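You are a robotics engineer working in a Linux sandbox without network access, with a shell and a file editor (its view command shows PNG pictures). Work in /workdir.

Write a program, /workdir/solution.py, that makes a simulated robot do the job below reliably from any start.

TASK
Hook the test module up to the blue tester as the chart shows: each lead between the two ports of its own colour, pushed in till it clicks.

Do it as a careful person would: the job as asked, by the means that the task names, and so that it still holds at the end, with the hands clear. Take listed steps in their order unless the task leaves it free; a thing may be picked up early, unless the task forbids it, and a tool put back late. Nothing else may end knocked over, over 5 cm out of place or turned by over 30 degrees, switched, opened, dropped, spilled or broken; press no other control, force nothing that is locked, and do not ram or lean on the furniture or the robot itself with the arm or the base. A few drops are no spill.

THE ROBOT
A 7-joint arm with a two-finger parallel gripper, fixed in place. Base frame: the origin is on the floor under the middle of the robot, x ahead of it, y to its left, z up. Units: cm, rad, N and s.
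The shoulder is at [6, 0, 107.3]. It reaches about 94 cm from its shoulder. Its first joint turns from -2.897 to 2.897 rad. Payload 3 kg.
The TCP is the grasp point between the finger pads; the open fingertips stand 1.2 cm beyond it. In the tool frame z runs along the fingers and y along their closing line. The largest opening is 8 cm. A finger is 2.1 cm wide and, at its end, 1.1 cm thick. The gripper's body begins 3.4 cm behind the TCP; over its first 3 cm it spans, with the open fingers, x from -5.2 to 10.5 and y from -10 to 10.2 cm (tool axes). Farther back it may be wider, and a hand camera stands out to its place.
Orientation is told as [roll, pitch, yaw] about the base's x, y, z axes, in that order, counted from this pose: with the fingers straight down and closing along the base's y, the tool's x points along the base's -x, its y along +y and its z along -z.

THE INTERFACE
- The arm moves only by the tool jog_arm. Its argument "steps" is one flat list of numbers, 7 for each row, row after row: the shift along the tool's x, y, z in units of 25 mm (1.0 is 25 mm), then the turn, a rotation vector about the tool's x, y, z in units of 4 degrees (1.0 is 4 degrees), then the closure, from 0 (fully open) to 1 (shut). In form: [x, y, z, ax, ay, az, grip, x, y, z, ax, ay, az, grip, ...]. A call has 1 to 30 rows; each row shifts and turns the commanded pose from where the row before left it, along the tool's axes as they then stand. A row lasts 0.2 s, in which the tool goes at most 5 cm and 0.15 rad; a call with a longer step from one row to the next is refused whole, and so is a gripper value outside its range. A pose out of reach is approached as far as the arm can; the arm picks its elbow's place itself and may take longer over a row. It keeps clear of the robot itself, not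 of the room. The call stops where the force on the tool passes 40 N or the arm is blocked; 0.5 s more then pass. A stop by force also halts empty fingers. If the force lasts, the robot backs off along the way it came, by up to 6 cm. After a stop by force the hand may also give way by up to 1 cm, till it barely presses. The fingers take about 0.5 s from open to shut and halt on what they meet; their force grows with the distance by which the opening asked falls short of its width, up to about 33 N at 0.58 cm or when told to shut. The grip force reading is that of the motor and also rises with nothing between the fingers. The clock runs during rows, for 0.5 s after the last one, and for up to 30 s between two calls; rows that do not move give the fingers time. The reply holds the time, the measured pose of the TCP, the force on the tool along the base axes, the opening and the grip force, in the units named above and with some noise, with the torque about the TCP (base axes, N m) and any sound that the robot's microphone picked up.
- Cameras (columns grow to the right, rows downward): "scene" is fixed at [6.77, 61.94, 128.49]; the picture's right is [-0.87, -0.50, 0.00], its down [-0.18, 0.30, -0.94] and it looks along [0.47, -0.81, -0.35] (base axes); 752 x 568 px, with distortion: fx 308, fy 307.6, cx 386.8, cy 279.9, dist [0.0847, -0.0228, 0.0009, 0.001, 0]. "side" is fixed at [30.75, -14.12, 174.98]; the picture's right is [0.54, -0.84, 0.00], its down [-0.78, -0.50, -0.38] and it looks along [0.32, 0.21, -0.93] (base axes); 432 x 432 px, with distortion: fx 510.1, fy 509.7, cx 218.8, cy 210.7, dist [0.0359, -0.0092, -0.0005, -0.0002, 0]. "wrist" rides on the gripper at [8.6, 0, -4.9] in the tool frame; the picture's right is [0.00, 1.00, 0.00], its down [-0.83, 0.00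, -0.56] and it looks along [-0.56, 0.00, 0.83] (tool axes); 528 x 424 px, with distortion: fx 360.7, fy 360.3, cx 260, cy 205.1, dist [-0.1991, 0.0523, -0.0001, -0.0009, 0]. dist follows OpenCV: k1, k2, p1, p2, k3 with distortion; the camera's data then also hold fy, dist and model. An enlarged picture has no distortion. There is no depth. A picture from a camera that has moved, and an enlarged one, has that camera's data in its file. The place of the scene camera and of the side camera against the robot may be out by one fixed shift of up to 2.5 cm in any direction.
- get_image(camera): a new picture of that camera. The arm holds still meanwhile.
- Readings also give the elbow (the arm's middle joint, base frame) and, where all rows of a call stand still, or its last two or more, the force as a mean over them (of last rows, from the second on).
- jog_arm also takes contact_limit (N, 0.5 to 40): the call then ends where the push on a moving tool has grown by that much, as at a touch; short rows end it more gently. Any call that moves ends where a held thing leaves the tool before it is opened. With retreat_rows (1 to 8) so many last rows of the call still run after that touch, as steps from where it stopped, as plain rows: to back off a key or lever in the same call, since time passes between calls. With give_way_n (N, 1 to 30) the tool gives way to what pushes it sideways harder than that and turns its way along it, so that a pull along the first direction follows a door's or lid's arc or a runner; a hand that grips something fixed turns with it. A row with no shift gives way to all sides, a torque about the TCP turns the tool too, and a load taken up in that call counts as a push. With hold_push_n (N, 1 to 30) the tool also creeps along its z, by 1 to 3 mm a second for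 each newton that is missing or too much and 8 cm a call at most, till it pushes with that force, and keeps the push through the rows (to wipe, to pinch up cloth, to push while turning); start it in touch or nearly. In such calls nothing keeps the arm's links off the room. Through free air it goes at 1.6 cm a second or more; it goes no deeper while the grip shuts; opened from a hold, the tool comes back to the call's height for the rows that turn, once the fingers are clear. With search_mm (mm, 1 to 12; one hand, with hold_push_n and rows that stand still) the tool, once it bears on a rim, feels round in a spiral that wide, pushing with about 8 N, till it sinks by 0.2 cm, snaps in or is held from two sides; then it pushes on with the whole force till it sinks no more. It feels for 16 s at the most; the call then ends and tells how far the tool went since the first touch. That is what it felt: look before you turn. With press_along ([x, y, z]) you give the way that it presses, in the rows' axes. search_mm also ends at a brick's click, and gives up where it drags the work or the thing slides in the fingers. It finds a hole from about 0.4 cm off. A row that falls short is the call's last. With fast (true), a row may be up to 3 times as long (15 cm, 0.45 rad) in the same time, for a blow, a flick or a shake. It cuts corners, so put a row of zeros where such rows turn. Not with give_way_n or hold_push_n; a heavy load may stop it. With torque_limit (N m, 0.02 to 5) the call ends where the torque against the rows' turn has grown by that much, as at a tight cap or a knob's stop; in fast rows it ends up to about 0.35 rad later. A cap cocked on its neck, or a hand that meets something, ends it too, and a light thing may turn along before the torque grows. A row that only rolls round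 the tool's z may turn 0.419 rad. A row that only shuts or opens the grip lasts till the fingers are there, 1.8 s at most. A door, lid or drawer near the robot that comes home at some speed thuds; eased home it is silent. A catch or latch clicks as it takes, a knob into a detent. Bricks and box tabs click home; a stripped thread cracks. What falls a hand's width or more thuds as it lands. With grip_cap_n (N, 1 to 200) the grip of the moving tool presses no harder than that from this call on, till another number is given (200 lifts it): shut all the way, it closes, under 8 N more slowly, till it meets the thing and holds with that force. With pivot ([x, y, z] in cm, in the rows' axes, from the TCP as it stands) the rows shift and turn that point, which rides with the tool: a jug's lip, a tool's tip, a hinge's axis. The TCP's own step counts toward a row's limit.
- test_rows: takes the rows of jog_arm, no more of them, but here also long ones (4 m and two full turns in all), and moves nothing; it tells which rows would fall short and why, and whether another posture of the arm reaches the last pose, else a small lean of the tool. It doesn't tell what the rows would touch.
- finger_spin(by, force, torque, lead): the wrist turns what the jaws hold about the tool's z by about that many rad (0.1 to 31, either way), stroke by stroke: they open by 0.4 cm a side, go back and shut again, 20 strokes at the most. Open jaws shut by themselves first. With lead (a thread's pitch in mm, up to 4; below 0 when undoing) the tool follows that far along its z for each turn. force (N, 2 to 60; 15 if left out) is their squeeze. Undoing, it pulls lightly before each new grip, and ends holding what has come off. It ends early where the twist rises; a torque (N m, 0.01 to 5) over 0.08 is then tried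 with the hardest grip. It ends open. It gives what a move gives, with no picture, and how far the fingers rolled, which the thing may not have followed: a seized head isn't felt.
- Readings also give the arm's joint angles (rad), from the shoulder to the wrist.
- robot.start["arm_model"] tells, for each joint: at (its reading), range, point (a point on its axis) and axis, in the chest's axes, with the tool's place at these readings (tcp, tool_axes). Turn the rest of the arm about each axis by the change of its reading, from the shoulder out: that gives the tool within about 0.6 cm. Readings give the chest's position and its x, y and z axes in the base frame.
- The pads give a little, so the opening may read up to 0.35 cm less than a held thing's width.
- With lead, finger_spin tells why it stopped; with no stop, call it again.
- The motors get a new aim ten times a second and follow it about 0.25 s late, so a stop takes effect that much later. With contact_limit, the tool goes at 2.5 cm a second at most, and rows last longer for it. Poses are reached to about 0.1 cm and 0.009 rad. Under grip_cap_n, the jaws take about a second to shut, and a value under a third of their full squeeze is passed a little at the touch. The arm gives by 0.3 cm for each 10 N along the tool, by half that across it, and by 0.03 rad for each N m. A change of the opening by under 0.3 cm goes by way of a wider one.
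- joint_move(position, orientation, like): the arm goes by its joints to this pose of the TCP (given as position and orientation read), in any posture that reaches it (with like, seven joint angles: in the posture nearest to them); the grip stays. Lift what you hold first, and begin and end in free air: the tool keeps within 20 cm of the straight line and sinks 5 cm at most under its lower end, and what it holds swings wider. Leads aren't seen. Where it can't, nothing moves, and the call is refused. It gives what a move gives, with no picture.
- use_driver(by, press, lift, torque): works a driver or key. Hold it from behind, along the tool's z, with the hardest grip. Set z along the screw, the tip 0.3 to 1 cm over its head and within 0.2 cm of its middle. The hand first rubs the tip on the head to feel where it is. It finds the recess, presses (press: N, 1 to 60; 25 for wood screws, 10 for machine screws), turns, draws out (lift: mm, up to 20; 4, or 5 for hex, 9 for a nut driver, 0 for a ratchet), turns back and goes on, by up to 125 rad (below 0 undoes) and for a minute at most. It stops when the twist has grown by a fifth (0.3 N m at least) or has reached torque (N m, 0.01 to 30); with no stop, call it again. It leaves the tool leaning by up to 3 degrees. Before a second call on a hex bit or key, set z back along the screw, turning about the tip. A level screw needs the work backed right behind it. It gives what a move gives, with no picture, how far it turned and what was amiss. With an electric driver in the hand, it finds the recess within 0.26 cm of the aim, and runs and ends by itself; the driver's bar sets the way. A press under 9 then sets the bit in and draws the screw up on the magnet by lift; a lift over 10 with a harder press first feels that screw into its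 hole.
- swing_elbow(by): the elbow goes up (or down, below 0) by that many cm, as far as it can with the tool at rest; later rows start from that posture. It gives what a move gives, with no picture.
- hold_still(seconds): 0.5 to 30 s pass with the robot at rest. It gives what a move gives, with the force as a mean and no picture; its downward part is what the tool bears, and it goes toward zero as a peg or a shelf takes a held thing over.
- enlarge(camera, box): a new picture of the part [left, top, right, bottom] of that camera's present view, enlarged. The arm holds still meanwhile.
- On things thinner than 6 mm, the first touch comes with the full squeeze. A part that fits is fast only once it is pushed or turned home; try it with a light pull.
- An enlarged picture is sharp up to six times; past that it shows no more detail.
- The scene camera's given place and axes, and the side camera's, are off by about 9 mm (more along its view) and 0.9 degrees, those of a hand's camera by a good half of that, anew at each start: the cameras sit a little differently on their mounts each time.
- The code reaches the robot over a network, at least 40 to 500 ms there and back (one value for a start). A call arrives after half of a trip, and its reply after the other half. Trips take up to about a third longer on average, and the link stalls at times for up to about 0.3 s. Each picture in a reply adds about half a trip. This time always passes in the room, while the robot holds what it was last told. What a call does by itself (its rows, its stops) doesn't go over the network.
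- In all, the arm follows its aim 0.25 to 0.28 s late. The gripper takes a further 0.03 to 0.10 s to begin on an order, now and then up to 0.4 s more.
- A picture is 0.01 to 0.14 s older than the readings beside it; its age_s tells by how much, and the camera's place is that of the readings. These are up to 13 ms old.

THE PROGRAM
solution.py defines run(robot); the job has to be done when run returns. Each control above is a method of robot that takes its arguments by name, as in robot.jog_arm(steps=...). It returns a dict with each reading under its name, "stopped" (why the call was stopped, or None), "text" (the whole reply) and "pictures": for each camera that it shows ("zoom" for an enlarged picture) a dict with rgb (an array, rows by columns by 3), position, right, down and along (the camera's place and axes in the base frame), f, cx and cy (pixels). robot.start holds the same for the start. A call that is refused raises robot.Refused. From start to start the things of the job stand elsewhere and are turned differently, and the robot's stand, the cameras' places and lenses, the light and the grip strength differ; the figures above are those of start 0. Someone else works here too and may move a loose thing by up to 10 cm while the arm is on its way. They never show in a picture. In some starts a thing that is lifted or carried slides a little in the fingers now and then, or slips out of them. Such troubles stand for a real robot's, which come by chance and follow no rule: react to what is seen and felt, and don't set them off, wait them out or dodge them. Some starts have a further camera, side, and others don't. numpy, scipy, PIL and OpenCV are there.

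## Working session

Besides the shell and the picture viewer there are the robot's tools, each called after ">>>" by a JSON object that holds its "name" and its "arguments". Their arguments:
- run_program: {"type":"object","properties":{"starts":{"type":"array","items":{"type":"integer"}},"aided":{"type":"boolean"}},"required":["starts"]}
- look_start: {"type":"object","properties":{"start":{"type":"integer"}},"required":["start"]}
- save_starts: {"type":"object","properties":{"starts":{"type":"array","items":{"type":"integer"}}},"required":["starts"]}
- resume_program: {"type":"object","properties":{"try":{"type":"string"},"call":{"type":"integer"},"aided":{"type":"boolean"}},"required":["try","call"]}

Start 0 reads:
time: 0.0
position: [36.47, 26.32, 115.08]
orientation: [0.0, 0.0, 0.0]
wrist_force: [0.3, -0.2, -0.1]
moment: [0.0, 0.01, -0.01]
opening: 7.99
grasp_force: 0.0
joint angles: [0.667, -0.492, 0.037, 2.358, 0.019, 1.276, 0.695]
elbow: [-0.35, -4.53, 138.68]
chest position: [0.0, -0.0, 107.31]
chest axes: [[1.0, 0.0004, 0.0], [-0.0004, 1.0, 0.0], [0.0, 0.0, 1.0]]
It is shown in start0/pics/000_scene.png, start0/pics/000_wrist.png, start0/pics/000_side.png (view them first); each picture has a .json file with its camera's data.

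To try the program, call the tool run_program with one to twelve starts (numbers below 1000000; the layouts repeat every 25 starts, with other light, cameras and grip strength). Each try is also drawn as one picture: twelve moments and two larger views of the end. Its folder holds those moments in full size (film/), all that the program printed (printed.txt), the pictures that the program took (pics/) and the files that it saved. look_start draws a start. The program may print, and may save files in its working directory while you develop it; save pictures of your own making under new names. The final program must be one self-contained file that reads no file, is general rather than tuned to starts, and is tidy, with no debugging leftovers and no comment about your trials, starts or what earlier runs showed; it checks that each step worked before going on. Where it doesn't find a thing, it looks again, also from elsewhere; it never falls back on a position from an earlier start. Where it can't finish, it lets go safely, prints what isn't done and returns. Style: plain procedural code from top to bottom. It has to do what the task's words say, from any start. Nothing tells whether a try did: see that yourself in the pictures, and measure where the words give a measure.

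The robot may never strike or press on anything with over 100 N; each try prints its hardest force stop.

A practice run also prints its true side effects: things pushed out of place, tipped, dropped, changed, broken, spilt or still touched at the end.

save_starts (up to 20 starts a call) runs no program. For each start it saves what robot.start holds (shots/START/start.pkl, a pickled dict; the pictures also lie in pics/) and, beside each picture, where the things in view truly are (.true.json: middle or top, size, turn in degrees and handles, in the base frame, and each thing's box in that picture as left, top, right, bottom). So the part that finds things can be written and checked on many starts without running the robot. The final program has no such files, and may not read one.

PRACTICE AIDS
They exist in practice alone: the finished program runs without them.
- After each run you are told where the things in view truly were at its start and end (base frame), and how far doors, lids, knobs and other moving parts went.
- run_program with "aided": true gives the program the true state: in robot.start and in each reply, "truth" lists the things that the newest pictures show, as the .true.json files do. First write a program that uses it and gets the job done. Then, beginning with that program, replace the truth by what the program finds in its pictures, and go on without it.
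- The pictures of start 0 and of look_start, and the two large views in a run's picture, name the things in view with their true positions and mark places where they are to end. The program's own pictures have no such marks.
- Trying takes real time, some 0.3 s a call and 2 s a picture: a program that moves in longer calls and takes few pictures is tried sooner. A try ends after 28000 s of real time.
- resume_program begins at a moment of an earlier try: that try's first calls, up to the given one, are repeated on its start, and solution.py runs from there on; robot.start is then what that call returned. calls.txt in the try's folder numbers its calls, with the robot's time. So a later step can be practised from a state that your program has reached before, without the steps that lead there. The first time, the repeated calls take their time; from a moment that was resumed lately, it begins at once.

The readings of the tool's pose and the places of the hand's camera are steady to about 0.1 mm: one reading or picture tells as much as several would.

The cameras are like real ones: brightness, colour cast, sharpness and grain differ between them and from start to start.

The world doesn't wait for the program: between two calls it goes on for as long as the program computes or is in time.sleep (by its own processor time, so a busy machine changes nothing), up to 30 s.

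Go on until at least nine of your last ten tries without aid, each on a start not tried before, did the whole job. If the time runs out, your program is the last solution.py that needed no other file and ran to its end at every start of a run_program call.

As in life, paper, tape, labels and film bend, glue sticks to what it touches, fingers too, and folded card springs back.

```bash
cd /workdir; ls -laR . | head -50; cat start0/pics/*.json; nproc; free -g; python3 -V; pip list 2>/dev/null
```

```text
.:
total 16
drwxr-xr-x  4 agent agent 4096 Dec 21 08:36 .
drwxr-xr-x 22 root  root  4096 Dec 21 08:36 ..
drwxr-xr-x  2 agent agent 4096 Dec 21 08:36 pics
drwxr-xr-x  3 agent agent 4096 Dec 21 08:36 start0

./pics:
total 8
drwxr-xr-x 2 agent agent 4096 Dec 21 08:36 .
drwxr-xr-x 4 agent agent 4096 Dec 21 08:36 ..

./start0:
total 12
drwxr-xr-x 3 agent agent 4096 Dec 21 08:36 .
drwxr-xr-x 4 agent agent 4096 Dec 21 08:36 ..
drwxr-xr-x 2 agent agent 4096 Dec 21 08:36 pics

./start0/pics:
total 1076
drwxr-xr-x 2 agent agent   4096 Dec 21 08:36 .
drwxr-xr-x 3 agent agent   4096 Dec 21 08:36 ..
-rw-r--r-- 1 agent agent    272 Jan  1  1970 000_scene.json
-rw-r--r-- 1 agent agent 525950 Jan  1  1970 000_scene.png
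-rw-r--r-- 1 agent agent    276 Jan  1  1970 000_side.json
-rw-r--r-- 1 agent agent 265684 Jan  1  1970 000_side.png
-rw-r--r-- 1 agent agent    272 Jan  1  1970 000_wrist.json
-rw-r--r-- 1 agent agent 282659 Jan  1  1970 000_wrist.png
{"position": [6.77, 61.94, 128.49], "right": [-0.8655, -0.5009, 0.0], "down": [-0.176, 0.3041, -0.9363], "along": [0.4689, -0.8103, -0.3513], "f": 308.0, "cx": 386.8, "cy": 279.9, "fy": 307.6, "dist": [0.0847, -0.0228, 0.0009, 0.001, 0], "model": "radial", "age_s": 0.012}{"position": [30.75, -14.12, 174.98], "right": [0.5422, -0.8403, 0.0], "down": [-0.7778, -0.5018, -0.3784], "along": [0.318, 0.2052, -0.9256], "f": 510.1, "cx": 218.8, "cy": 210.7, "fy": 509.7, "dist": [0.0359, -0.0092, -0.0005, -0.0002, 0], "model": "radial", "age_s": 0.022}{"position": [27.94, 26.29, 119.98], "right": [-0.0002, 1.0, 0.0012], "down": [0.8271, -0.0005, 0.562], "along": [0.562, 0.0012, -0.8271], "f": 360.7, "cx": 260.0, "cy": 205.1, "fy": 360.3, "dist": [-0.1991, 0.0523, -0.0001, -0.0009, 0], "model": "radial", "age_s": 0.039}2
               total        used        free      shared  buff/cache   available
Mem:               3           0           3           0           0           3
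Swap:              0           0           0
Python 3.13.15
```

View /workdir/start0/pics/000_scene.png

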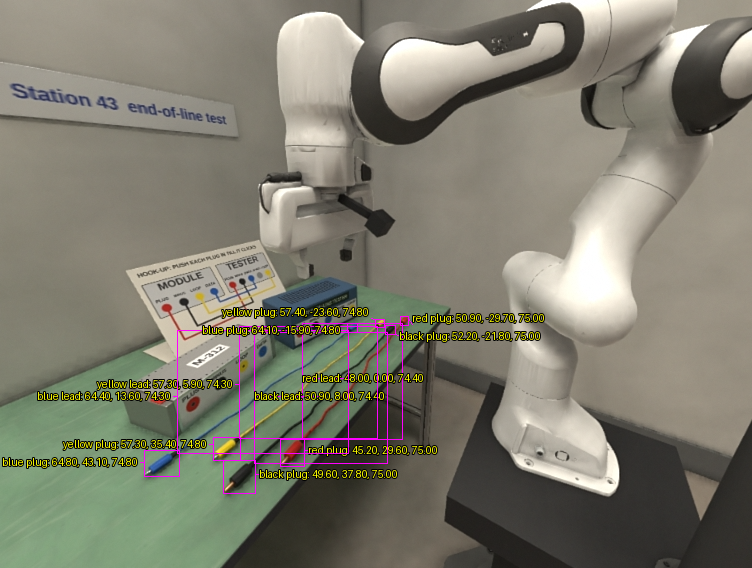

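View /workdir/start0/pics/000_wrist.png

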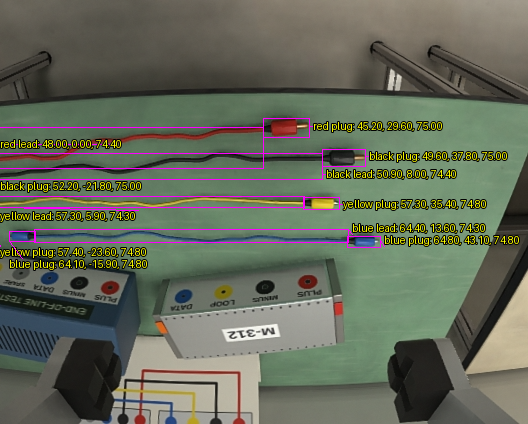

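View /workdir/start0/pics/000_side.png

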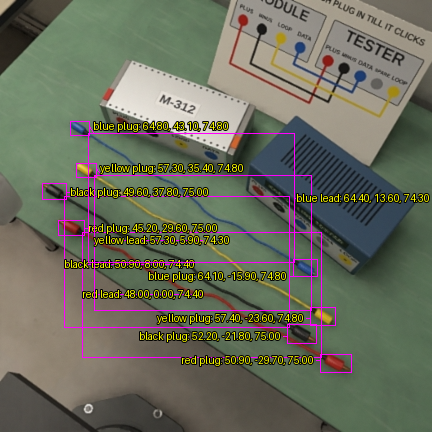

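>>> {"name": "save_starts", "arguments": {"starts": [0,1,2,3,4,5,6,7,8,9,10,11,12,13,14,15,16,17,18,19]}}

```text
shots/0: start.pkl, pics/000_scene.true.json, pics/000_wrist.true.json, pics/000_side.true.json
shots/1: start.pkl, pics/000_scene.true.json, pics/000_wrist.true.json, pics/000_side.true.json
shots/2: start.pkl, pics/000_scene.true.json, pics/000_wrist.true.json, pics/000_side.true.json
shots/3: start.pkl, pics/000_scene.true.json, pics/000_wrist.true.json, pics/000_side.true.json
shots/4: start.pkl, pics/000_scene.true.json, pics/000_wrist.true.json, pics/000_side.true.json
shots/5: start.pkl, pics/000_scene.true.json, pics/000_wrist.true.json, pics/000_side.true.json
shots/6: start.pkl, pics/000_scene.true.json, pics/000_wrist.true.json, pics/000_side.true.json
shots/7: start.pkl, pics/000_scene.true.json, pics/000_wrist.true.json, pics/000_side.true.json
shots/8: start.pkl, pics/000_scene.true.json, pics/000_wrist.true.json, pics/000_side.true.json
shots/9: start.pkl, pics/000_scene.true.json, pics/000_wrist.true.json, pics/000_side.true.json
shots/10: start.pkl, pics/000_scene.true.json, pics/000_wrist.true.json, pics/000_side.true.json
shots/11: start.pkl, pics/000_scene.true.json, pics/000_wrist.true.json, pics/000_side.true.json
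shots/12: start.pkl, pics/000_scene.true.json, pics/000_wrist.true.json, pics/000_side.true.json
shots/13: start.pkl, pics/000_scene.true.json, pics/000_wrist.true.json, pics/000_side.true.json
shots/14: start.pkl, pics/000_scene.true.json, pics/000_wrist.true.json, pics/000_side.true.json
shots/15: start.pkl, pics/000_scene.true.json, pics/000_wrist.true.json, pics/000_side.true.json
shots/16: start.pkl, pics/000_scene.true.json, pics/000_wrist.true.json, pics/000_side.true.json
shots/17: start.pkl, pics/000_scene.true.json, pics/000_wrist.true.json, pics/000_side.true.json
shots/18: start.pkl, pics/000_scene.true.json, pics/000_wrist.true.json, pics/000_side.true.json
shots/19: start.pkl, pics/000_scene.true.json, pics/000_wrist.true.json, pics/000_side.true.json
```

```bash
cd /workdir; ls -R shots | head -40; cat shots/0/pics/*true.json; python3 -c "
import cv2, numpy, scipy, PIL; print(cv2.__version__, numpy.__version__, scipy.__version__, PIL.__version__)"
```

```text
shots:
0
1
10
11
12
13
14
15
16
17
18
19
2
3
4
5
6
7
8
9

shots/0:
pics
start.pkl

shots/0/pics:
000_scene.json
000_scene.png
000_scene.true.json
000_side.json
000_side.png
000_side.true.json
000_wrist.json
000_wrist.png
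000_wrist.true.json

shots/1:
pics
start.pkl
{"time_s": 0.0, "things": [{"name": "red lead", "centre": [48.0, 0.0, 74.4], "corners": [[45.4, 26.8, 75.0], [50.6, -26.9, 75.0], [50.6, -26.9, 75.0], [45.4, 26.8, 75.0]], "top_z": 75.0, "box": [302, 323, 402, 439]}, {"name": "red plug", "centre": [45.2, 29.6, 75.0], "size": [2.0, 2.0, 6.0], "yaw": -180.0, "tilt": 90, "foot_top_z": [74.0, 76.0], "box": [280, 439, 304, 466]}, {"name": "red plug", "centre": [50.9, -29.7, 75.0], "size": [2.0, 2.0, 6.0], "yaw": -178.0, "tilt": 90, "foot_top_z": [74.0, 76.0], "box": [400, 316, 408, 325]}, {"name": "black lead", "centre": [50.9, 8.0, 74.4], "corners": [[49.8, 35.0, 75.0], [52.1, -19.0, 75.0], [52.1, -19.0, 75.0], [49.8, 35.0, 75.0]], "top_z": 75.0, "box": [254, 332, 387, 463]}, {"name": "black plug", "centre": [49.6, 37.8, 75.0], "size": [2.0, 2.0, 6.0], "yaw": 177.0, "tilt": 90, "foot_top_z": [74.0, 76.0], "box": [223, 460, 255, 493]}, {"name": "black plug", "centre": [52.2, -21.8, 75.0], "size": [2.0, 2.0, 6.0], "yaw": 178.0, "tilt": 90, "foot_top_z": [74.0, 76.0], "box": [385, 325, 395, 334]}, {"name": "yellow lead", "centre": [57.3, 5.9, 74.3], "corners": [[57.3, 32.9, 74.8], [57.4, -21.1, 74.8], [57.4, -21.1, 74.8], [57.3, 32.9, 74.8]], "top_z": 74.8, "box": [239, 326, 377, 438]}, {"name": "yellow plug", "centre": [57.3, 35.4, 74.8], "size": [1.7, 1.7, 5.4], "yaw": 2.0, "tilt": 90, "foot_top_z": [74.0, 75.7], "box": [213, 437, 240, 460]}, {"name": "yellow plug", "centre": [57.4, -23.6, 74.8], "size": [1.7, 1.7, 5.4], "yaw": 2.0, "tilt": 90, "foot_top_z": [74.0, 75.7], "box": [375, 319, 384, 327]}, {"name": "blue lead", "centre": [64.4, 13.6, 74.3], "corners": [[64.8, 40.6, 74.8], [64.1, -13.4, 74.8], [64.1, -13.4, 74.8], [64.8, 40.6, 74.8]], "top_z": 74.8, "box": [177, 330, 348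, 453]}, {"name": "blue plug", "centre": [64.8, 43.1, 74.8], "size": [1.7, 1.7, 5.4], "yaw": 1.0, "tilt": 90, "foot_top_z": [74.0, 75.7], "box": [144, 450, 179, 476]}, {"name": "blue plug", "centre": [64.1, -15.9, 74.8], "size": [1.7, 1.7, 5.4], "yaw": 1.0, "tilt": 90, "foot_top_z": [74.0, 75.7], "box": [347, 323, 357, 332]}]}{"time_s": 0.0, "things": [{"name": "red lead", "centre": [48.0, 0.0, 74.4], "corners": [[45.4, 26.8, 75.0], [50.6, -26.9, 75.0], [50.6, -26.9, 75.0], [45.4, 26.8, 75.0]], "top_z": 75.0, "box": [82, 232, 321, 357]}, {"name": "red plug", "centre": [45.2, 29.6, 75.0], "size": [2.0, 2.0, 6.0], "yaw": -180.0, "tilt": 90, "foot_top_z": [74.0, 76.0], "box": [58, 220, 84, 235]}, {"name": "red plug", "centre": [50.9, -29.7, 75.0], "size": [2.0, 2.0, 6.0], "yaw": -178.0, "tilt": 90, "foot_top_z": [74.0, 76.0], "box": [320, 354, 351, 372]}, {"name": "black lead", "centre": [50.9, 8.0, 74.4], "corners": [[49.8, 35.0, 75.0], [52.1, -19.0, 75.0], [52.1, -19.0, 75.0], [49.8, 35.0, 75.0]], "top_z": 75.0, "box": [64, 196, 289, 327]}, {"name": "black plug", "centre": [49.6, 37.8, 75.0], "size": [2.0, 2.0, 6.0], "yaw": 177.0, "tilt": 90, "foot_top_z": [74.0, 76.0], "box": [42, 183, 66, 199]}, {"name": "black plug", "centre": [52.2, -21.8, 75.0], "size": [2.0, 2.0, 6.0], "yaw": 178.0, "tilt": 90, "foot_top_z": [74.0, 76.0], "box": [287, 324, 316, 343]}, {"name": "yellow lead", "centre": [57.3, 5.9, 74.3], "corners": [[57.3, 32.9, 74.8], [57.4, -21.1, 74.8], [57.4, -21.1, 74.8], [57.3, 32.9, 74.8]], "top_z": 74.8, "box": [94, 175, 311, 310]}, {"name": "yellow plug", "centre": [57.3, 35.4, 74.8], "size": [1.7, 1.7, 5.4], "yaw": 2.0, "tilt": 90, "foot_top_z": [74.0, 75.7], "box": [76, 163, 96, 177]}, {"name": "yellow plug", "centre": [57.4, -23.6, 74.8], "size": [1.7, 1.7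, 5.4], "yaw": 2.0, "tilt": 90, "foot_top_z": [74.0, 75.7], "box": [310, 307, 335, 325]}, {"name": "blue lead", "centre": [64.4, 13.6, 74.3], "corners": [[64.8, 40.6, 74.8], [64.1, -13.4, 74.8], [64.1, -13.4, 74.8], [64.8, 40.6, 74.8]], "top_z": 74.8, "box": [88, 133, 294, 262]}, {"name": "blue plug", "centre": [64.8, 43.1, 74.8], "size": [1.7, 1.7, 5.4], "yaw": 1.0, "tilt": 90, "foot_top_z": [74.0, 75.7], "box": [70, 121, 89, 135]}, {"name": "blue plug", "centre": [64.1, -15.9, 74.8], "size": [1.7, 1.7, 5.4], "yaw": 1.0, "tilt": 90, "foot_top_z": [74.0, 75.7], "box": [293, 259, 317, 276]}]}{"time_s": 0.0, "things": [{"name": "red lead", "centre": [48.0, 0.0, 74.4], "corners": [[45.4, 26.8, 75.0], [50.6, -26.9, 75.0], [50.6, -26.9, 75.0], [45.4, 26.8, 75.0]], "top_z": 75.0, "box": [-29, 127, 263, 168]}, {"name": "red plug", "centre": [45.2, 29.6, 75.0], "size": [2.0, 2.0, 6.0], "yaw": -180.0, "tilt": 90, "foot_top_z": [74.0, 76.0], "box": [263, 118, 309, 137]}, {"name": "red plug", "centre": [50.9, -29.7, 75.0], "size": [2.0, 2.0, 6.0], "yaw": -178.0, "tilt": 90, "foot_top_z": [74.0, 76.0]}, {"name": "black lead", "centre": [50.9, 8.0, 74.4], "corners": [[49.8, 35.0, 75.0], [52.1, -19.0, 75.0], [52.1, -19.0, 75.0], [49.8, 35.0, 75.0]], "top_z": 75.0, "box": [-20, 153, 322, 179]}, {"name": "black plug", "centre": [49.6, 37.8, 75.0], "size": [2.0, 2.0, 6.0], "yaw": 177.0, "tilt": 90, "foot_top_z": [74.0, 76.0], "box": [322, 149, 365, 166]}, {"name": "black plug", "centre": [52.2, -21.8, 75.0], "size": [2.0, 2.0, 6.0], "yaw": 178.0, "tilt": 90, "foot_top_z": [74.0, 76.0], "box": [-29, 171, -18, 186]}, {"name": "yellow lead", "centre": [57.3, 5.9, 74.3], "corners": [[57.3, 32.9, 74.8], [57.4, -21.1, 74.8], [57.4, -21.1, 74.8], [57.3, 32.9, 74.8]], "top_z": 74.8, "box": [-17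, 196, 304, 207]}, {"name": "yellow plug", "centre": [57.3, 35.4, 74.8], "size": [1.7, 1.7, 5.4], "yaw": 2.0, "tilt": 90, "foot_top_z": [74.0, 75.7], "box": [303, 197, 339, 209]}, {"name": "yellow plug", "centre": [57.4, -23.6, 74.8], "size": [1.7, 1.7, 5.4], "yaw": 2.0, "tilt": 90, "foot_top_z": [74.0, 75.7], "box": [-30, 200, -15, 210]}, {"name": "blue lead", "centre": [64.4, 13.6, 74.3], "corners": [[64.8, 40.6, 74.8], [64.1, -13.4, 74.8], [64.1, -13.4, 74.8], [64.8, 40.6, 74.8]], "top_z": 74.8, "box": [34, 229, 348, 242]}, {"name": "blue plug", "centre": [64.8, 43.1, 74.8], "size": [1.7, 1.7, 5.4], "yaw": 1.0, "tilt": 90, "foot_top_z": [74.0, 75.7], "box": [347, 236, 380, 247]}, {"name": "blue plug", "centre": [64.1, -15.9, 74.8], "size": [1.7, 1.7, 5.4], "yaw": 1.0, "tilt": 90, "foot_top_z": [74.0, 75.7], "box": [9, 231, 35, 241]}]}4.12.0 2.3.5 1.16.1 12.3.0
```

>>> {"name": "save_starts", "arguments": {"starts": [20,21,22,23,24,25,26,27,28,29]}}

```text
shots/20: start.pkl, pics/000_scene.true.json, pics/000_wrist.true.json, pics/000_side.true.json
shots/21: start.pkl, pics/000_scene.true.json, pics/000_wrist.true.json, pics/000_side.true.json
shots/22: start.pkl, pics/000_scene.true.json, pics/000_wrist.true.json, pics/000_side.true.json
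shots/23: start.pkl, pics/000_scene.true.json, pics/000_wrist.true.json, pics/000_side.true.json
shots/24: start.pkl, pics/000_scene.true.json, pics/000_wrist.true.json, pics/000_side.true.json
shots/25: start.pkl, pics/000_scene.true.json, pics/000_wrist.true.json, pics/000_side.true.json
shots/26: start.pkl, pics/000_scene.true.json, pics/000_wrist.true.json, pics/000_side.true.json
shots/27: start.pkl, pics/000_scene.true.json, pics/000_wrist.true.json, pics/000_side.true.json
shots/28: start.pkl, pics/000_scene.true.json, pics/000_wrist.true.json, pics/000_side.true.json
shots/29: start.pkl, pics/000_scene.true.json, pics/000_wrist.true.json, pics/000_side.true.json
```

```bash
cd /workdir; cat > /tmp/a.py <<'E'
import pickle, numpy as np, cv2, json
s=pickle.load(open('shots/0/start.pkl','rb'))
for k,v in s.items():
    if k=='pictures':
        for c,p in v.items(): print(c,{a:(b if a!='rgb' else b.shape) for a,b in p.items()})
    else: print(k,repr(v))
for c in ['scene','wrist','side']:
  for g in range(3):
    ims=[]
    for i in range(g*9,g*9+9):
        try:
            s=pickle.load(open(f'shots/{i}/start.pkl','rb'))
            im=s['pictures'][c]['rgb'][:,:,::-1].copy()
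        except Exception as e: im=np.zeros((10,10,3),np.uint8)
        im=cv2.resize(im,(600,470)); cv2.putText(im,str(i),(10,30),0,1,(0,0,255),2); ims.append(im)
    cv2.imwrite(f'/tmp/m_{c}{g}.png',np.vstack([np.hstack(ims[j:j+3]) for j in (0,3,6)]))
for i in range(30):
    s=pickle.load(open(f'shots/{i}/start.pkl','rb'))
    print(i,s['position'],s['orientation'],s['chest_position'] if 'chest_position' in s else '', {c:(p['rgb'].shape[:2],round(p['f'])) for c,p in s['pictures'].items()})
E
python3 /tmp/a.py
```

```text
stopped None
text 'time: 0.0\nposition: [36.47, 26.32, 115.08]\norientation: [0.0, 0.0, 0.0]\nwrist_force: [0.3, -0.2, -0.1]\nmoment: [0.0, 0.01, -0.01]\nopening: 7.99\ngrasp_force: 0.0\njoint angles: [0.667, -0.492, 0.037, 2.358, 0.019, 1.276, 0.695]\nelbow: [-0.35, -4.53, 138.68]\nchest position: [0.0, -0.0, 107.31]\nchest axes: [[1.0, 0.0004, 0.0], [-0.0004, 1.0, 0.0], [0.0, 0.0, 1.0]]'
time 0.0
position [36.47, 26.32, 115.08]
orientation [0.0, 0.0, 0.0]
wrist_force [0.3, -0.2, -0.1]
moment [0.0, 0.01, -0.01]
opening 7.99
grasp_force 0.0
joint angles [0.667, -0.492, 0.037, 2.358, 0.019, 1.276, 0.695]
elbow [-0.35, -4.53, 138.68]
chest position [0.0, -0.0, 107.31]
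chest axes [[1.0, 0.0004, 0.0], [-0.0004, 1.0, 0.0], [0.0, 0.0, 1.0]]
scene {'position': array([  6.77,  61.94, 128.49]), 'right': array([-0.8655, -0.5009,  0.    ]), 'down': array([-0.176 ,  0.3041, -0.9363]), 'along': array([ 0.4689, -0.8103, -0.3513]), 'f': 308.0, 'cx': 386.8, 'cy': 279.9, 'fy': 307.6, 'dist': array([ 0.0847, -0.0228,  0.0009,  0.001 ,  0.    ]), 'model': 'radial', 'age_s': 0.012, 'rgb': (568, 752, 3)}
wrist {'position': array([ 27.94,  26.29, 119.98]), 'right': array([-2.0e-04,  1.0e+00,  1.2e-03]), 'down': array([ 8.271e-01, -5.000e-04,  5.620e-01]), 'along': array([ 0.562 ,  0.0012, -0.8271]), 'f': 360.7, 'cx': 260.0, 'cy': 205.1, 'fy': 360.3, 'dist': array([-1.991e-01,  5.230e-02, -1.000e-04, -9.000e-04,  0.000e+00]), 'model': 'radial', 'age_s': 0.039, 'rgb': (424, 528, 3)}
side {'position': array([ 30.75, -14.12, 174.98]), 'right': array([ 0.5422, -0.8403,  0.    ]), 'down': array([-0.7778, -0.5018, -0.3784]), 'along': array([ 0.318 ,  0.2052, -0.9256]), 'f': 510.1, 'cx': 218.8, 'cy': 210.7, 'fy': 509.7, 'dist': array([ 0.0359, -0.0092, -0.0005, -0.0002,  0.    ]), 'model': 'radial', 'age_s': 0.022, 'rgb': (432, 432, 3)}
arm_model {'at': [0.66741, -0.49288, 0.03752, 2.35777, 0.01868, 1.27636, 0.69464], 'range': [[-2.86234, 2.86234], [-1.72788, 1.72788], [-2.86234, 2.86234], [0.10472, 3.03687], [-2.86234, 2.86234], [-0.57596, 3.12414], [-3.64774, 2.07694]], 'point': [[6.0, 0.0, 0.0], [6.0, 0.0, 0.0], [-5.74, -9.25, 27.84], [-0.23, -4.51, 31.74], [29.74, 20.67, 28.49], [29.74, 20.67, 28.49], [36.49, 26.31, 17.79]], 'axis': [[0.0, 0.0, 1.0], [-0.6189, 0.7855, 0.0], [-0.3716, -0.2928, 0.881], [-0.6444, 0.7645, -0.0177], [0.735, 0.6129, -0.2902], [-0.6404, 0.7681, 0.0001], [0.0, 0.0001, -1.0]], 'slides': [False, False, False, False, False, False, False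], 'tcp': [36.49, 26.31, 7.79], 'tool_axes': [[-1.0, -0.0003, 0.0], [-0.0003, 1.0, 0.0001], [0.0, 0.0001, -1.0]]}
0 [36.47, 26.32, 115.08] [0.0, 0.0, 0.0]  {'scene': ((568, 752), 308), 'wrist': ((424, 528), 361), 'side': ((432, 432), 510)}
1 [34.42, 38.58, 114.42] [0.0, 0.0, 0.0]  {'scene': ((568, 752), 298), 'wrist': ((424, 528), 361), 'side': ((432, 432), 386)}
2 [43.26, 4.41, 108.65] [0.0, 0.0, 0.0]  {'scene': ((568, 752), 332), 'wrist': ((424, 528), 361), 'side': ((432, 432), 483)}
3 [32.94, -22.94, 112.62] [0.0, 0.0, 0.0]  {'scene': ((568, 752), 255), 'wrist': ((424, 528), 361), 'side': ((432, 432), 449)}
4 [37.64, 15.44, 105.25] [0.0, 0.0, 0.0]  {'scene': ((568, 752), 280), 'wrist': ((424, 528), 361), 'side': ((432, 432), 457)}
5 [42.5, 20.84, 106.32] [0.0, 0.0, 0.0]  {'scene': ((568, 752), 273), 'wrist': ((424, 528), 361), 'side': ((432, 432), 442)}
6 [24.44, 44.95, 111.67] [0.0, 0.0, 0.0]  {'scene': ((568, 752), 255), 'wrist': ((424, 528), 361), 'side': ((432, 432), 473)}
7 [36.87, 32.13, 115.97] [0.0, 0.0, 0.0]  {'scene': ((568, 752), 289), 'wrist': ((424, 528), 361), 'side': ((432, 432), 397)}
8 [43.96, 14.13, 113.66] [0.0, 0.0, 0.0]  {'scene': ((568, 752), 256), 'wrist': ((424, 528), 361), 'side': ((432, 432), 467)}
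9 [26.98, 49.06, 113.92] [0.0, 0.0, 0.0]  {'scene': ((568, 752), 365), 'wrist': ((424, 528), 361), 'side': ((432, 432), 389)}
10 [12.45, 47.57, 113.8] [0.0, 0.0, 0.0]  {'scene': ((568, 752), 377), 'wrist': ((424, 528), 361), 'side': ((432, 432), 493)}
11 [11.44, 54.6, 113.54] [0.002, 0.0, 0.0]  {'scene': ((568, 752), 281), 'wrist': ((424, 528), 361), 'side': ((432, 432), 542)}
12 [40.48, 10.38, 107.2] [0.0, 0.0, 0.0]  {'scene': ((568, 752), 261), 'wrist': ((424, 528), 361), 'side': ((432, 432), 471)}
13 [47.6, 27.77, 105.29] [0.0, 0.0, 0.0]  {'scene': ((568, 752), 255), 'wrist': ((424, 528), 361), 'side': ((432, 432), 429)}
14 [36.51, 32.09, 115.96] [0.0, 0.0, 0.0]  {'scene': ((568, 752), 359), 'wrist': ((424, 528), 361), 'side': ((432, 432), 436)}
15 [31.06, 46.59, 110.74] [0.0, 0.0, 0.0]  {'scene': ((568, 752), 372), 'wrist': ((424, 528), 361), 'side': ((432, 432), 489)}
16 [37.69, -13.22, 112.59] [0.0, 0.0, 0.0]  {'scene': ((568, 752), 292), 'wrist': ((424, 528), 361), 'side': ((432, 432), 589)}
17 [47.85, 7.3, 107.34] [0.0, 0.0, 0.0]  {'scene': ((568, 752), 303), 'wrist': ((424, 528), 361), 'side': ((432, 432), 432)}
18 [-8.11, 47.85, 107.28] [0.0, 0.0, 0.0]  {'scene': ((568, 752), 347), 'wrist': ((424, 528), 361), 'side': ((432, 432), 468)}
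19 [14.26, 43.91, 109.47] [0.0, 0.0, 0.0]  {'scene': ((568, 752), 255), 'wrist': ((424, 528), 361), 'side': ((432, 432), 443)}
20 [18.86, 32.39, 110.3] [0.0, 0.0, 0.0]  {'scene': ((568, 752), 337), 'wrist': ((424, 528), 361), 'side': ((432, 432), 429)}
21 [40.84, 26.24, 105.93] [0.0, 0.0, 0.0]  {'scene': ((568, 752), 262), 'wrist': ((424, 528), 361), 'side': ((432, 432), 589)}
22 [46.54, 30.75, 115.84] [0.0, 0.0, 0.0]  {'scene': ((568, 752), 368), 'wrist': ((424, 528), 361), 'side': ((432, 432), 478)}
23 [18.46, 37.09, 112.04] [0.0, 0.0, 0.0]  {'scene': ((568, 752), 324), 'wrist': ((424, 528), 361), 'side': ((432, 432), 515)}
24 [37.46, 6.07, 110.48] [0.0, 0.0, 0.0]  {'scene': ((568, 752), 255), 'wrist': ((424, 528), 361), 'side': ((432, 432), 408)}
25 [39.51, -25.15, 106.45] [0.0, 0.0, 0.002]  {'scene': ((568, 752), 288), 'wrist': ((424, 528), 361), 'side': ((432, 432), 589)}
26 [30.8, 46.77, 112.39] [0.0, 0.0, 0.0]  {'scene': ((568, 752), 295), 'wrist': ((424, 528), 361), 'side': ((432, 432), 568)}
27 [34.06, 29.29, 114.28] [0.0, 0.0, 0.0]  {'scene': ((568, 752), 279), 'wrist': ((424, 528), 361), 'side': ((432, 432), 455)}
28 [43.54, -26.17, 112.32] [0.0, 0.0, 0.0]  {'scene': ((568, 752), 286), 'wrist': ((424, 528), 361), 'side': ((432, 432), 484)}
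29 [35.03, 20.65, 114.19] [0.0, 0.0, 0.0]  {'scene': ((568, 752), 255), 'wrist': ((424, 528), 361), 'side': ((432, 432), 430)}
```

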